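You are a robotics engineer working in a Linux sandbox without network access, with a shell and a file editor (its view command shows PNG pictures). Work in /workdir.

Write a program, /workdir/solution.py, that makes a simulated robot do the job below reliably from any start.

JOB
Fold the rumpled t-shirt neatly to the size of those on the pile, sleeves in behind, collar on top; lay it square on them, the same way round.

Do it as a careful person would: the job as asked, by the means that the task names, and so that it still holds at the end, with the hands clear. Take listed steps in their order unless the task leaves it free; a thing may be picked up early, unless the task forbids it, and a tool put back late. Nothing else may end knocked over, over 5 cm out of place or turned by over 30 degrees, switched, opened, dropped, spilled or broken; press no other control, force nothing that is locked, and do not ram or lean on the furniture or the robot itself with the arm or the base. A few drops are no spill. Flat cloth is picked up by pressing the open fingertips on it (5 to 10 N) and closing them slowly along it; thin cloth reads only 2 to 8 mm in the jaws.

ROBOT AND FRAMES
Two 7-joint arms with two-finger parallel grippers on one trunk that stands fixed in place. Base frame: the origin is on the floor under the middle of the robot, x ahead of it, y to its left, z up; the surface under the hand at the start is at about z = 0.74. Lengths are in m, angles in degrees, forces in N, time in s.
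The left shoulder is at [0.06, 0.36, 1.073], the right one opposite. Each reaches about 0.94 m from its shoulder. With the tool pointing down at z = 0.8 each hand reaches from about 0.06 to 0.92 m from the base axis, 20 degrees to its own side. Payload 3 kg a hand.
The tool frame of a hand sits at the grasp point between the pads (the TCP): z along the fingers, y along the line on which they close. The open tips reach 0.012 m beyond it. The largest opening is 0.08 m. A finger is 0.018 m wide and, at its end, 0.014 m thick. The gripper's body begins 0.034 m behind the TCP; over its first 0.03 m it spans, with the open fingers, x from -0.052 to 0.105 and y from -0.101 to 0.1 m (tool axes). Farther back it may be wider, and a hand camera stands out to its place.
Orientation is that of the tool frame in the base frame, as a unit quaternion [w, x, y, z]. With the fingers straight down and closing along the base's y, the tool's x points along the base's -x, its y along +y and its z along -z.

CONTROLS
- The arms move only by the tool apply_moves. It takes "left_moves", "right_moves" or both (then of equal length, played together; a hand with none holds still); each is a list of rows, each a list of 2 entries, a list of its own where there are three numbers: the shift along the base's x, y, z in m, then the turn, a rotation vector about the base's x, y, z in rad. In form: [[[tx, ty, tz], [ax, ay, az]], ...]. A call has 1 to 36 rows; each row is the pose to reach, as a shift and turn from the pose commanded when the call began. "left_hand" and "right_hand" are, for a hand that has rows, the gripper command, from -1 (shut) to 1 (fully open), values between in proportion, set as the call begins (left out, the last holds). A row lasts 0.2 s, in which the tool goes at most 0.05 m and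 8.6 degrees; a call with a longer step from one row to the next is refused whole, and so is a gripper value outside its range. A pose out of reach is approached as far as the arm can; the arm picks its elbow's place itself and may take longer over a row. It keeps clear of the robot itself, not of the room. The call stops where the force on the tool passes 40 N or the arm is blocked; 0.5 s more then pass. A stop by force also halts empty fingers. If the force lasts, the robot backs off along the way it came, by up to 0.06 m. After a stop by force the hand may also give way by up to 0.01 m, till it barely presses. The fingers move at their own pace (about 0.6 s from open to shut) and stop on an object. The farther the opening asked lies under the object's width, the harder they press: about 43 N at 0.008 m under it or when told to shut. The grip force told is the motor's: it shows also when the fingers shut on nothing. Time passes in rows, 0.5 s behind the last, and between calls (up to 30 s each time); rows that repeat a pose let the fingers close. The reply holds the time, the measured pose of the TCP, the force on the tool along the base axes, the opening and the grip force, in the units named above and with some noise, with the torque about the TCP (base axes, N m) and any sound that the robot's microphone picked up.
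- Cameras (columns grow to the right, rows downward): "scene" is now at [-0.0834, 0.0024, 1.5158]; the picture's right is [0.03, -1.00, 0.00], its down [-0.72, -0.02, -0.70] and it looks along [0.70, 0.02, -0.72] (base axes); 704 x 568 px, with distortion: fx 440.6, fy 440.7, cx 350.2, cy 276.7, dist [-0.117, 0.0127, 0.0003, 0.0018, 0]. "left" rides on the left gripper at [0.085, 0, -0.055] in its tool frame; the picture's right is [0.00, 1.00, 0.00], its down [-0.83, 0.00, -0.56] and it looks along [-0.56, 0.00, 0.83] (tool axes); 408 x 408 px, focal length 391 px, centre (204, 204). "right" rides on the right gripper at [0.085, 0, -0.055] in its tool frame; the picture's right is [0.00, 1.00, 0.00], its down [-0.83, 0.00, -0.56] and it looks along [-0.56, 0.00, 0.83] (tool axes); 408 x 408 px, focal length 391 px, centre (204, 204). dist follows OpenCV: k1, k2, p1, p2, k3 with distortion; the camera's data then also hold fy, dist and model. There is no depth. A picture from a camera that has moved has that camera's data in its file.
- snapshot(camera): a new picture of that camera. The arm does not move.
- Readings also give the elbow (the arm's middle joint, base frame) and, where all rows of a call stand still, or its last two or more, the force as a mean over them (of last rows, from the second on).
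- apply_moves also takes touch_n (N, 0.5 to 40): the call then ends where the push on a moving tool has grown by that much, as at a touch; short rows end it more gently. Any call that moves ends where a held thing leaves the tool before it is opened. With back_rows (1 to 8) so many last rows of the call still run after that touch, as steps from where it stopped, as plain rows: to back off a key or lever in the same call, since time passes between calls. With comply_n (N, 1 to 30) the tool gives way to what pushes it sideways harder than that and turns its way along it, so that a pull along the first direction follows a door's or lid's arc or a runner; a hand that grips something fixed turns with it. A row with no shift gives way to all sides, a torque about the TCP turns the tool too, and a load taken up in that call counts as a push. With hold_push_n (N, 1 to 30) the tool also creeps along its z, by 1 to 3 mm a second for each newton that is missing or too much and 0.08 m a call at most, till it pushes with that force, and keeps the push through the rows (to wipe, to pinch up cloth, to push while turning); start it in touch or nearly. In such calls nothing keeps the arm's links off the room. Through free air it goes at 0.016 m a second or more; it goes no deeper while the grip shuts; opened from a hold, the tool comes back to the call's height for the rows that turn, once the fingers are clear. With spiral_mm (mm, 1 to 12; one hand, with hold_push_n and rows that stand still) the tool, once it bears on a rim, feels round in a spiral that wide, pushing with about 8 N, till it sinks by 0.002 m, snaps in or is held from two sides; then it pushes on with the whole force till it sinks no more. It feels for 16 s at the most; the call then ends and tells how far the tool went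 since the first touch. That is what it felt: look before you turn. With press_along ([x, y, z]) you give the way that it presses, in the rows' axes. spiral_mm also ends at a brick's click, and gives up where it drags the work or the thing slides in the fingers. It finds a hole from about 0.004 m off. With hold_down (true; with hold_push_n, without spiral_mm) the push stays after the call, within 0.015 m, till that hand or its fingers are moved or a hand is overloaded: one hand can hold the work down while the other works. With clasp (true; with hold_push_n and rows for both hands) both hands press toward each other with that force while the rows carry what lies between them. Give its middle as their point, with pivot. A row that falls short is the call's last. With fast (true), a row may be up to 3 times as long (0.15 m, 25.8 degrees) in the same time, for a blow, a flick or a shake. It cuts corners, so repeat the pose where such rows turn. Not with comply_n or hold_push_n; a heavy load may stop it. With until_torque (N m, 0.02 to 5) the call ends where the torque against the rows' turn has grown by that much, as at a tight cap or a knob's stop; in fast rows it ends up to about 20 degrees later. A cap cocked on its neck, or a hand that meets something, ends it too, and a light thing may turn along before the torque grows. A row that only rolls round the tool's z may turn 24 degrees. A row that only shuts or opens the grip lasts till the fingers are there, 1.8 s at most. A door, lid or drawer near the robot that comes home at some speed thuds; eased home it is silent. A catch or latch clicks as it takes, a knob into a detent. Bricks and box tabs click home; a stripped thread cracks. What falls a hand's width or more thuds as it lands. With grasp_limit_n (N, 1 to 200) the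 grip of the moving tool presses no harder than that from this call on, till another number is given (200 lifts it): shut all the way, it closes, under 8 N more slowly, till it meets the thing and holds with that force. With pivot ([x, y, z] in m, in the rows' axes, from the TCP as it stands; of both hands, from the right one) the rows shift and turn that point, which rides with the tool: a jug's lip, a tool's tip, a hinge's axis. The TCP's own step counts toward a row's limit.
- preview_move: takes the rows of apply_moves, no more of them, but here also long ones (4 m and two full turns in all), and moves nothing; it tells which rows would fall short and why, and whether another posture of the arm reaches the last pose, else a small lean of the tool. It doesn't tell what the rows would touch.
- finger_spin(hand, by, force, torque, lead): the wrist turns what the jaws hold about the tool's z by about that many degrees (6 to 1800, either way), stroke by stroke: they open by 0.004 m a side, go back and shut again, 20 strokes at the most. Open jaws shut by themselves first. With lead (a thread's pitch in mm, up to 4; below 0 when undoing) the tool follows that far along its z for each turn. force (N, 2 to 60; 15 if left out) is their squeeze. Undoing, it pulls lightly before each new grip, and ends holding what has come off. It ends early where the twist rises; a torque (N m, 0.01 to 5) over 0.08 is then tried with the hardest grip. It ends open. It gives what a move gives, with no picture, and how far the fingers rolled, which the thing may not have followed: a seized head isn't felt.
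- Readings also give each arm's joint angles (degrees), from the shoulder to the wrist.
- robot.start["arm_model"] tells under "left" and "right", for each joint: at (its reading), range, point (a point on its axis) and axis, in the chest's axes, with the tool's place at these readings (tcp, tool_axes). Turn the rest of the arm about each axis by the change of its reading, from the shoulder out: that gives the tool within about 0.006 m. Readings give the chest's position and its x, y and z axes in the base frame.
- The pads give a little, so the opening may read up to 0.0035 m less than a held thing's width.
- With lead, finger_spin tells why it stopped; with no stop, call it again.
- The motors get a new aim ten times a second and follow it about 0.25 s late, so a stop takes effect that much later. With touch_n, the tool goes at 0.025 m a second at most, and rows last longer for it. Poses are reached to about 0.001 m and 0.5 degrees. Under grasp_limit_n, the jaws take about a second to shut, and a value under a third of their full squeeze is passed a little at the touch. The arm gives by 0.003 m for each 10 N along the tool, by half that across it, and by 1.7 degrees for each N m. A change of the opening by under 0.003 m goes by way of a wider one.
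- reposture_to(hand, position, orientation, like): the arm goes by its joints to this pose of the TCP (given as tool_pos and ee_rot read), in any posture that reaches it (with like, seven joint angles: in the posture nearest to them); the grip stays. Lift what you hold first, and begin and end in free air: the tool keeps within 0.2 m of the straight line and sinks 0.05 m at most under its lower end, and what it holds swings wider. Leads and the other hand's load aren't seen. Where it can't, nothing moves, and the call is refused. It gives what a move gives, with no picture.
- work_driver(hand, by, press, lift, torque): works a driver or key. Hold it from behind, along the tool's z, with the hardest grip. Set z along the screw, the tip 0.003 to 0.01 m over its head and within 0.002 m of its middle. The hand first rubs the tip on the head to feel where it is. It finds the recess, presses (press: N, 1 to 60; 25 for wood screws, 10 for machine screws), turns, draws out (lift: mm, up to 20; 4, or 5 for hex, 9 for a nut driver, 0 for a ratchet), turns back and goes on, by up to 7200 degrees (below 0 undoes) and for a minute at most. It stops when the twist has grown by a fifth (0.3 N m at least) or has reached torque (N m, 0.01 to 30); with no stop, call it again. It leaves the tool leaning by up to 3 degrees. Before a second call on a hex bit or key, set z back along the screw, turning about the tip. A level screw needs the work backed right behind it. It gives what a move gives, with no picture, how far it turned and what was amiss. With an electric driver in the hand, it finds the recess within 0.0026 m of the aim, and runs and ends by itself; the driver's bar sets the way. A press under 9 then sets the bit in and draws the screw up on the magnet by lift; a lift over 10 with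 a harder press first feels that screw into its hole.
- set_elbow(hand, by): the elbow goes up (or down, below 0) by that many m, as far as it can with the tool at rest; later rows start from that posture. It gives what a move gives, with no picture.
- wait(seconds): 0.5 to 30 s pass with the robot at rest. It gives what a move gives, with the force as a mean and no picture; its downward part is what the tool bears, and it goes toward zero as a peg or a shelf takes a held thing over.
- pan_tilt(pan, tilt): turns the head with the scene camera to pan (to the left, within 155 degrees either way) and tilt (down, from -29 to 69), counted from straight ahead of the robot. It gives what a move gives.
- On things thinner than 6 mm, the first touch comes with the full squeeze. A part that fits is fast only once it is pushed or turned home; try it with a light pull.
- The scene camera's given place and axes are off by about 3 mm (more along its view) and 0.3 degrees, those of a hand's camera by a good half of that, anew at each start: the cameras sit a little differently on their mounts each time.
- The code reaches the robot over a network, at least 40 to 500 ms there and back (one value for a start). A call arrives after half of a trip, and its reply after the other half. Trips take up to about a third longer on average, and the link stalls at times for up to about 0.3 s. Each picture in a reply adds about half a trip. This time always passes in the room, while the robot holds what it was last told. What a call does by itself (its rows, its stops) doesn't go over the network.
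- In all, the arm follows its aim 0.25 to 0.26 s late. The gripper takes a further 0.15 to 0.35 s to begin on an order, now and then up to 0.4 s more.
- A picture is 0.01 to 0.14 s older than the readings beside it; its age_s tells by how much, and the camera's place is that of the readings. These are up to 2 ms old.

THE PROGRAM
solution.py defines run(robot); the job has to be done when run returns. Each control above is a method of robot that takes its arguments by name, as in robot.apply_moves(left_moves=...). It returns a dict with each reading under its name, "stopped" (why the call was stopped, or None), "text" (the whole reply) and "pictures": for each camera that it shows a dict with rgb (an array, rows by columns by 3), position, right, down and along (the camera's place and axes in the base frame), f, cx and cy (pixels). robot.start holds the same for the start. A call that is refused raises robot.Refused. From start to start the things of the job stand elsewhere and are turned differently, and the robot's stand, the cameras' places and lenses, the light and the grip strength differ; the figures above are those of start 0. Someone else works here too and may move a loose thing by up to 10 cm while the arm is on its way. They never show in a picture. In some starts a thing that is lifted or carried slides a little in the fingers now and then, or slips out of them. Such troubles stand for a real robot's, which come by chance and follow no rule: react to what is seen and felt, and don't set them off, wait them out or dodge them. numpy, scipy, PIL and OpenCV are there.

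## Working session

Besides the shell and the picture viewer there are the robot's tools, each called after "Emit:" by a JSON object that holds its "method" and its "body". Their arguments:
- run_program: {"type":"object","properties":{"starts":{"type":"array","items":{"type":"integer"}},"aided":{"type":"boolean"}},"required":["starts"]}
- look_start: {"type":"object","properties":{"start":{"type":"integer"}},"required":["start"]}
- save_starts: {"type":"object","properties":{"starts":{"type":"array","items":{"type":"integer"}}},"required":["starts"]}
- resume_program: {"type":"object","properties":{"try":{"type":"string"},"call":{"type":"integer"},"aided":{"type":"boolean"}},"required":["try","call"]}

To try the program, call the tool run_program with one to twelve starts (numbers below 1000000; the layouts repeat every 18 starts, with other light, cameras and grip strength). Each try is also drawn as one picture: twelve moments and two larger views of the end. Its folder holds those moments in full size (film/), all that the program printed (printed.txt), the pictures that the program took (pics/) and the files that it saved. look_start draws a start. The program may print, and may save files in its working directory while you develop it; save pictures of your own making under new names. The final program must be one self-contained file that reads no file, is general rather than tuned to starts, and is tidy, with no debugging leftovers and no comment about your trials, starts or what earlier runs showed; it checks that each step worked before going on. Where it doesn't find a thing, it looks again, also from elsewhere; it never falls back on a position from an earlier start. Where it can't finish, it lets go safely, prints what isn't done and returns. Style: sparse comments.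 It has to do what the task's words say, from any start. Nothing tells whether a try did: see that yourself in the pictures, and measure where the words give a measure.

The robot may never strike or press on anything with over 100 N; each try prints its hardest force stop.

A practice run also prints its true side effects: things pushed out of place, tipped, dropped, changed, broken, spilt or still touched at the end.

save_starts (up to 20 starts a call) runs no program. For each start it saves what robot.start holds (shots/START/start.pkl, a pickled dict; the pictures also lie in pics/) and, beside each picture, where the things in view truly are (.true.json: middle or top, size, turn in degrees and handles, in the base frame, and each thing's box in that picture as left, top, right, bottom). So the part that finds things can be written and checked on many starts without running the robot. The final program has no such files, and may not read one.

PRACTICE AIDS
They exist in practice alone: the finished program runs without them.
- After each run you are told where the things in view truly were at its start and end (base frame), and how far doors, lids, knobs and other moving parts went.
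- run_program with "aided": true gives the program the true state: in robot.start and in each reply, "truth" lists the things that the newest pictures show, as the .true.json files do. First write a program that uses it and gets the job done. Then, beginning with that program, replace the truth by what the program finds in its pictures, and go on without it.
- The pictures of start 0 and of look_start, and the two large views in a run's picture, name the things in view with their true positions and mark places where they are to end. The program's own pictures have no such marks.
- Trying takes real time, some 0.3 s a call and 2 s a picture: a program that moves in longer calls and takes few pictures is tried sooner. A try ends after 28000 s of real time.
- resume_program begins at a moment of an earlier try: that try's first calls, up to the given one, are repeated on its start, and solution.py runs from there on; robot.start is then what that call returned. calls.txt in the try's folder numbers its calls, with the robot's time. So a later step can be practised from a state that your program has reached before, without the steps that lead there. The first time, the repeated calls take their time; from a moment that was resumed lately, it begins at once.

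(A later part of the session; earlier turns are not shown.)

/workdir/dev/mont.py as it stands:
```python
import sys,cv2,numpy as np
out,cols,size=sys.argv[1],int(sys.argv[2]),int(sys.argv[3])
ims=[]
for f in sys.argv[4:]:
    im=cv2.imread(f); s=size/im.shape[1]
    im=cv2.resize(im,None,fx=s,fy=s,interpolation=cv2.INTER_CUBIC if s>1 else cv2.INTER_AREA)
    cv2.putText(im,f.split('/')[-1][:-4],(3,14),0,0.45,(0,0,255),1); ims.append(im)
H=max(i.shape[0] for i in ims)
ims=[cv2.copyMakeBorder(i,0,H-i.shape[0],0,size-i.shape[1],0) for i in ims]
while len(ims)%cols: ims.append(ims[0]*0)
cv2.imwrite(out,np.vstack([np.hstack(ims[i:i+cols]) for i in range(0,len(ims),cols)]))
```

View /workdir/pics/a.png

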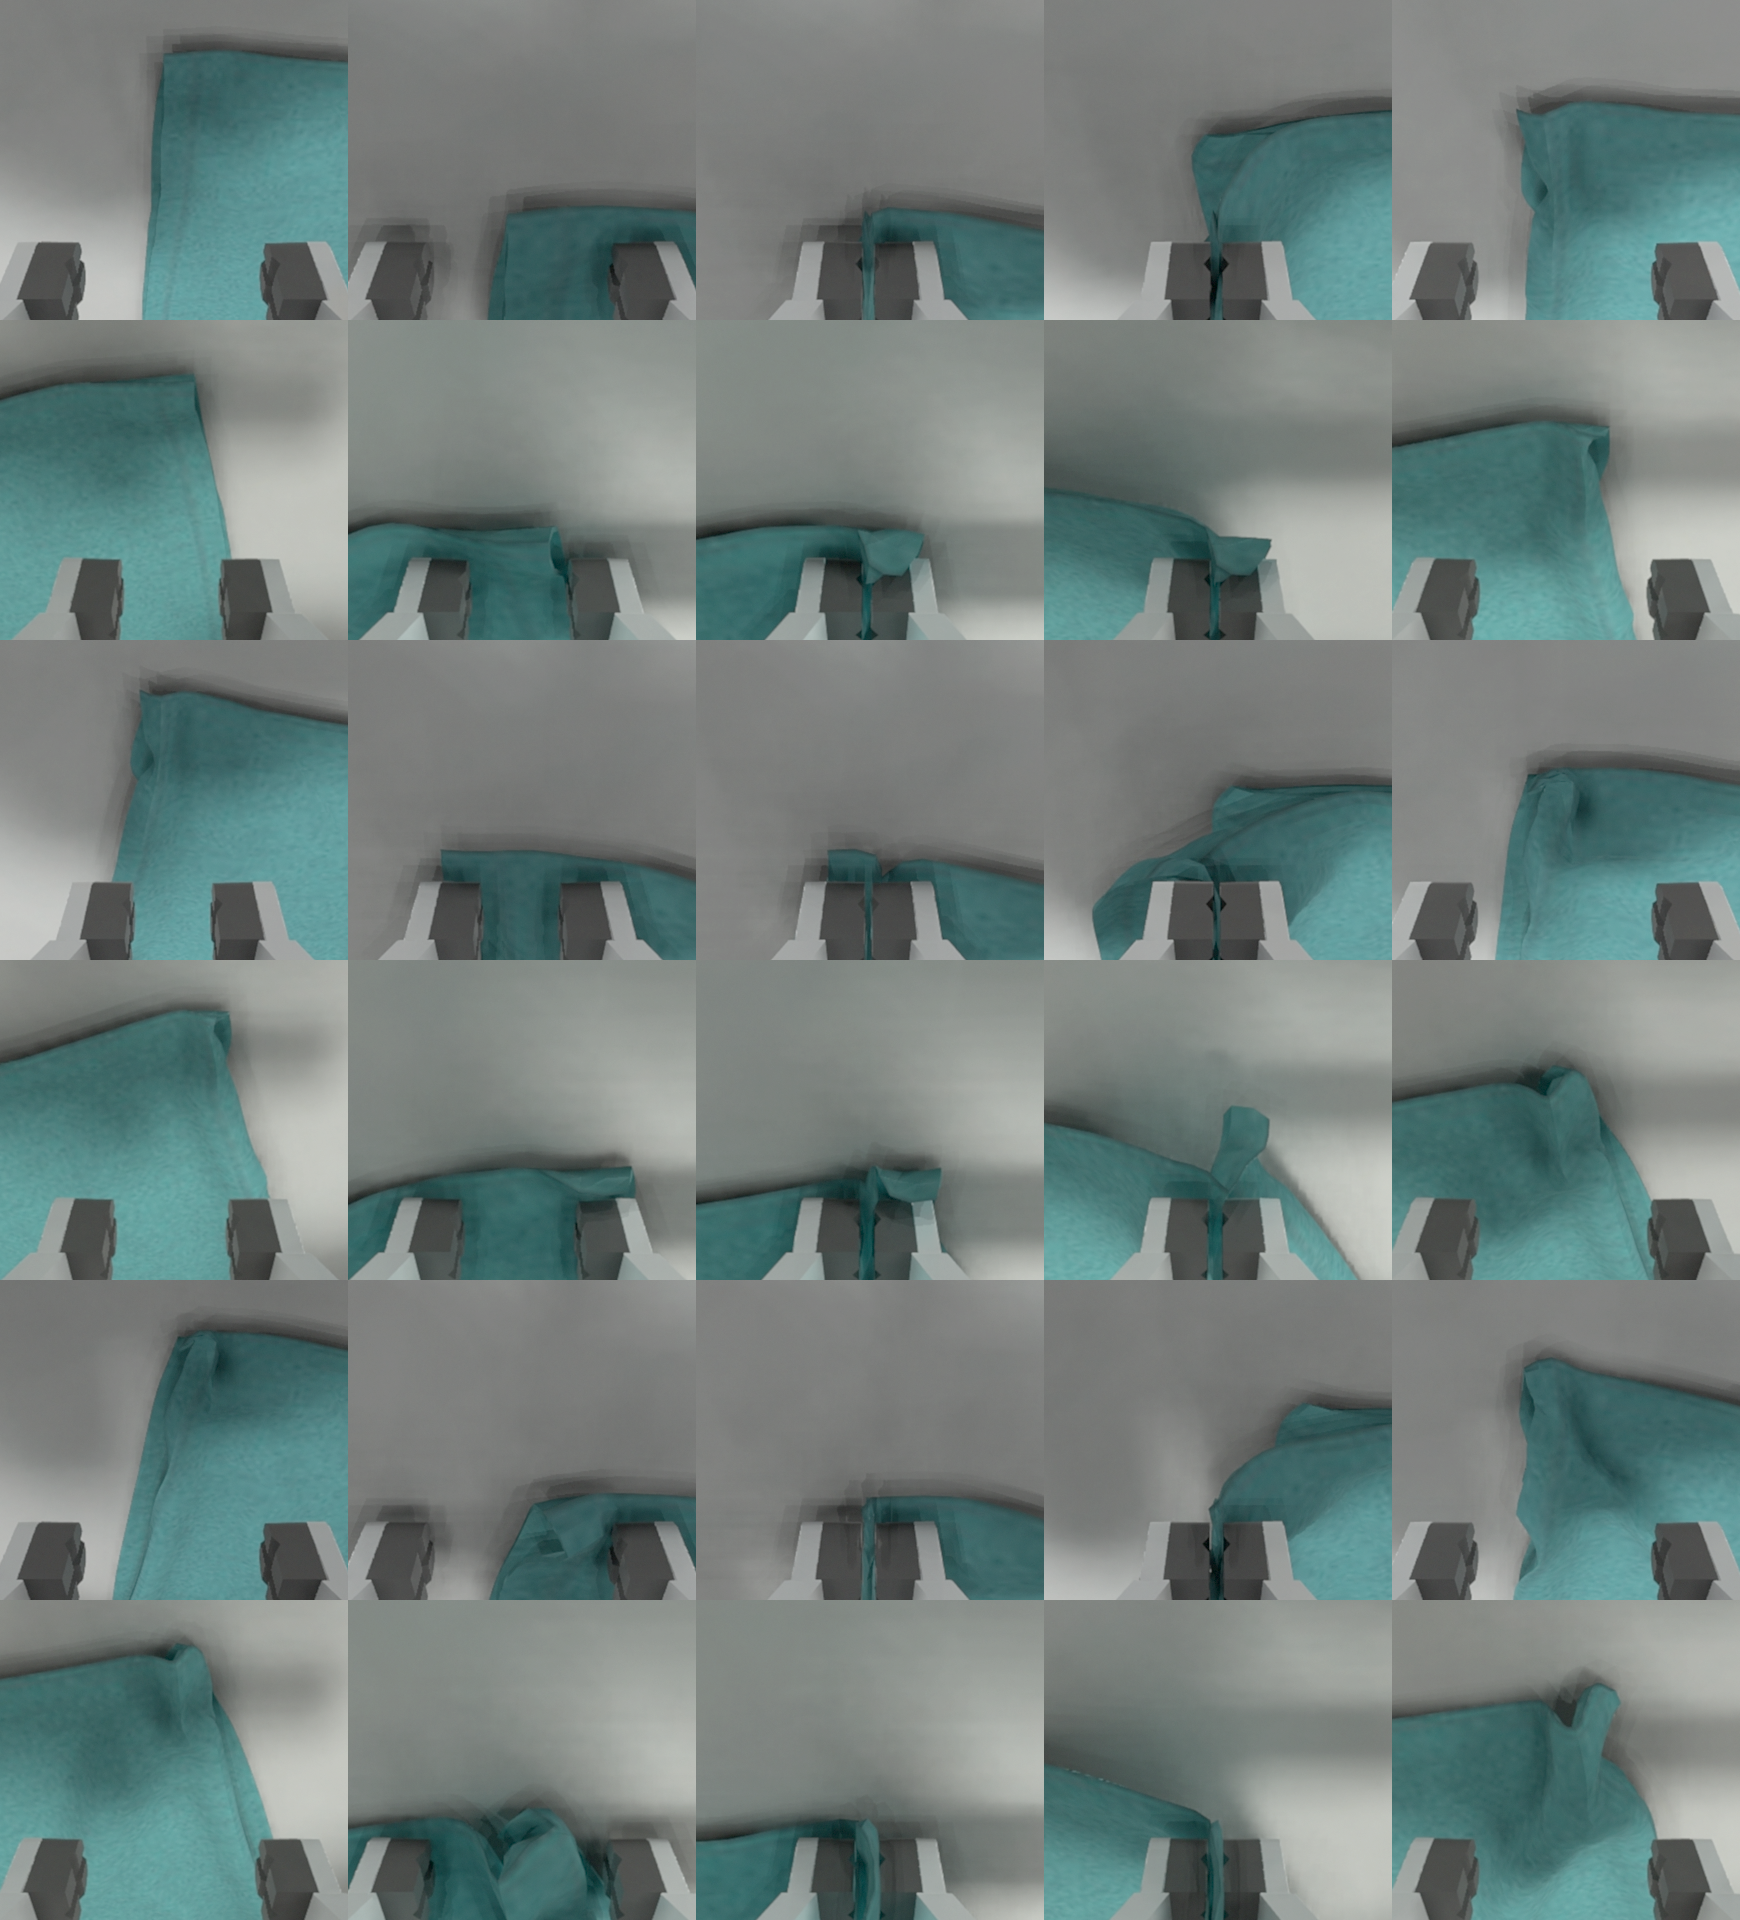

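```bash
cd /workdir; sed -n 36,47p runs/010_start0/log.txt | cut -c1-260; python3 dev/mont.py pics/a.png 3 500 runs/010_start0/pics/0{58_scene,59_left,60_right}.png; cat runs/010_start0/printed.txt | head -5
```

```text
[37] apply t=66.3 real=9   l:[0.634, 0.288, 0.756] w=45.8 F=[-0.3, -0.4, 6.3] e=[0.31, 0.32, 1.28] r:[0.565, 0.024, 0.754] w=45.7 F=[-1.1, -0.5, 3.4] e=[0.3, -0.22, 1.24]
[38] apply t=72.8 real=47   l:[0.635, 0.288, 0.756] w=3.0 F=[-0.5, -0.2, 6.6] e=[0.31, 0.32, 1.28] r:[0.566, 0.024, 0.754] w=3.3 F=[1.1, -0.4, 6.6] e=[0.3, -0.22, 1.24]
[39] apply t=76.7 real=22   l:[0.436, 0.173, 1.268] w=3.0 F=[-0.4, 0.0, -0.9] e=[-0.01, 0.36, 1.39] r:[0.437, -0.081, 1.267] w=3.3 F=[-0.3, 0.5, -0.1] e=[0.02, -0.34, 1.4]
[40] apply t=79.0 real=9 stopped in row 5 (right hand): the force on the tool changed by as muc  l:[0.437, 0.202, 1.27] w=3.0 F=[-0.6, -2.8, -0.4] e=[-0.01, 0.37, 1.39] r:[0.437, -0.11, 1.268] w=3.3 F=[0.1, 2.6, -1.5] e=[0.02, -0.35, 1.4]
hang print 0.0
lay 0.304 0.454 (0.378+0.046j) (0.862+0.046j)
[42] apply t=85.1 real=28   l:[0.862, 0.198, 0.782] w=3.0 F=[0.1, -0.9, 0.6] e=[0.38, 0.3, 1.12] r:[0.862, -0.105, 0.783] w=3.3 F=[-0.2, 0.8, -0.1] e=[0.38, -0.28, 1.11]
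[43] apply t=86.8 real=8   l:[0.862, 0.198, 0.782] w=45.8 F=[-0.4, 0.0, 0.1] e=[0.38, 0.3, 1.12] r:[0.862, -0.106, 0.782] w=45.9 F=[-0.4, 0.8, 0.0] e=[0.38, -0.28, 1.11]
[44] apply t=88.0 real=4   l:[0.882, 0.198, 0.822] w=45.8 F=[0.6, 0.1, 1.1] e=[0.37, 0.31, 1.14] r:[0.882, -0.106, 0.823] w=45.9 F=[-0.3, -0.2, -0.4] e=[0.38, -0.28, 1.12]
[45] apply t=91.0 real=11   l:[0.628, 0.306, 1.14] w=45.8 F=[0.3, 0.3, -1.1] e=[0.15, 0.35, 1.39] r:[0.628, -0.214, 1.138] w=45.9 F=[0.9, 0.0, -0.7] e=[0.16, -0.34, 1.38]
layout 0.492 0.719 0.113 0.0
draw 4 survey after call 48
```

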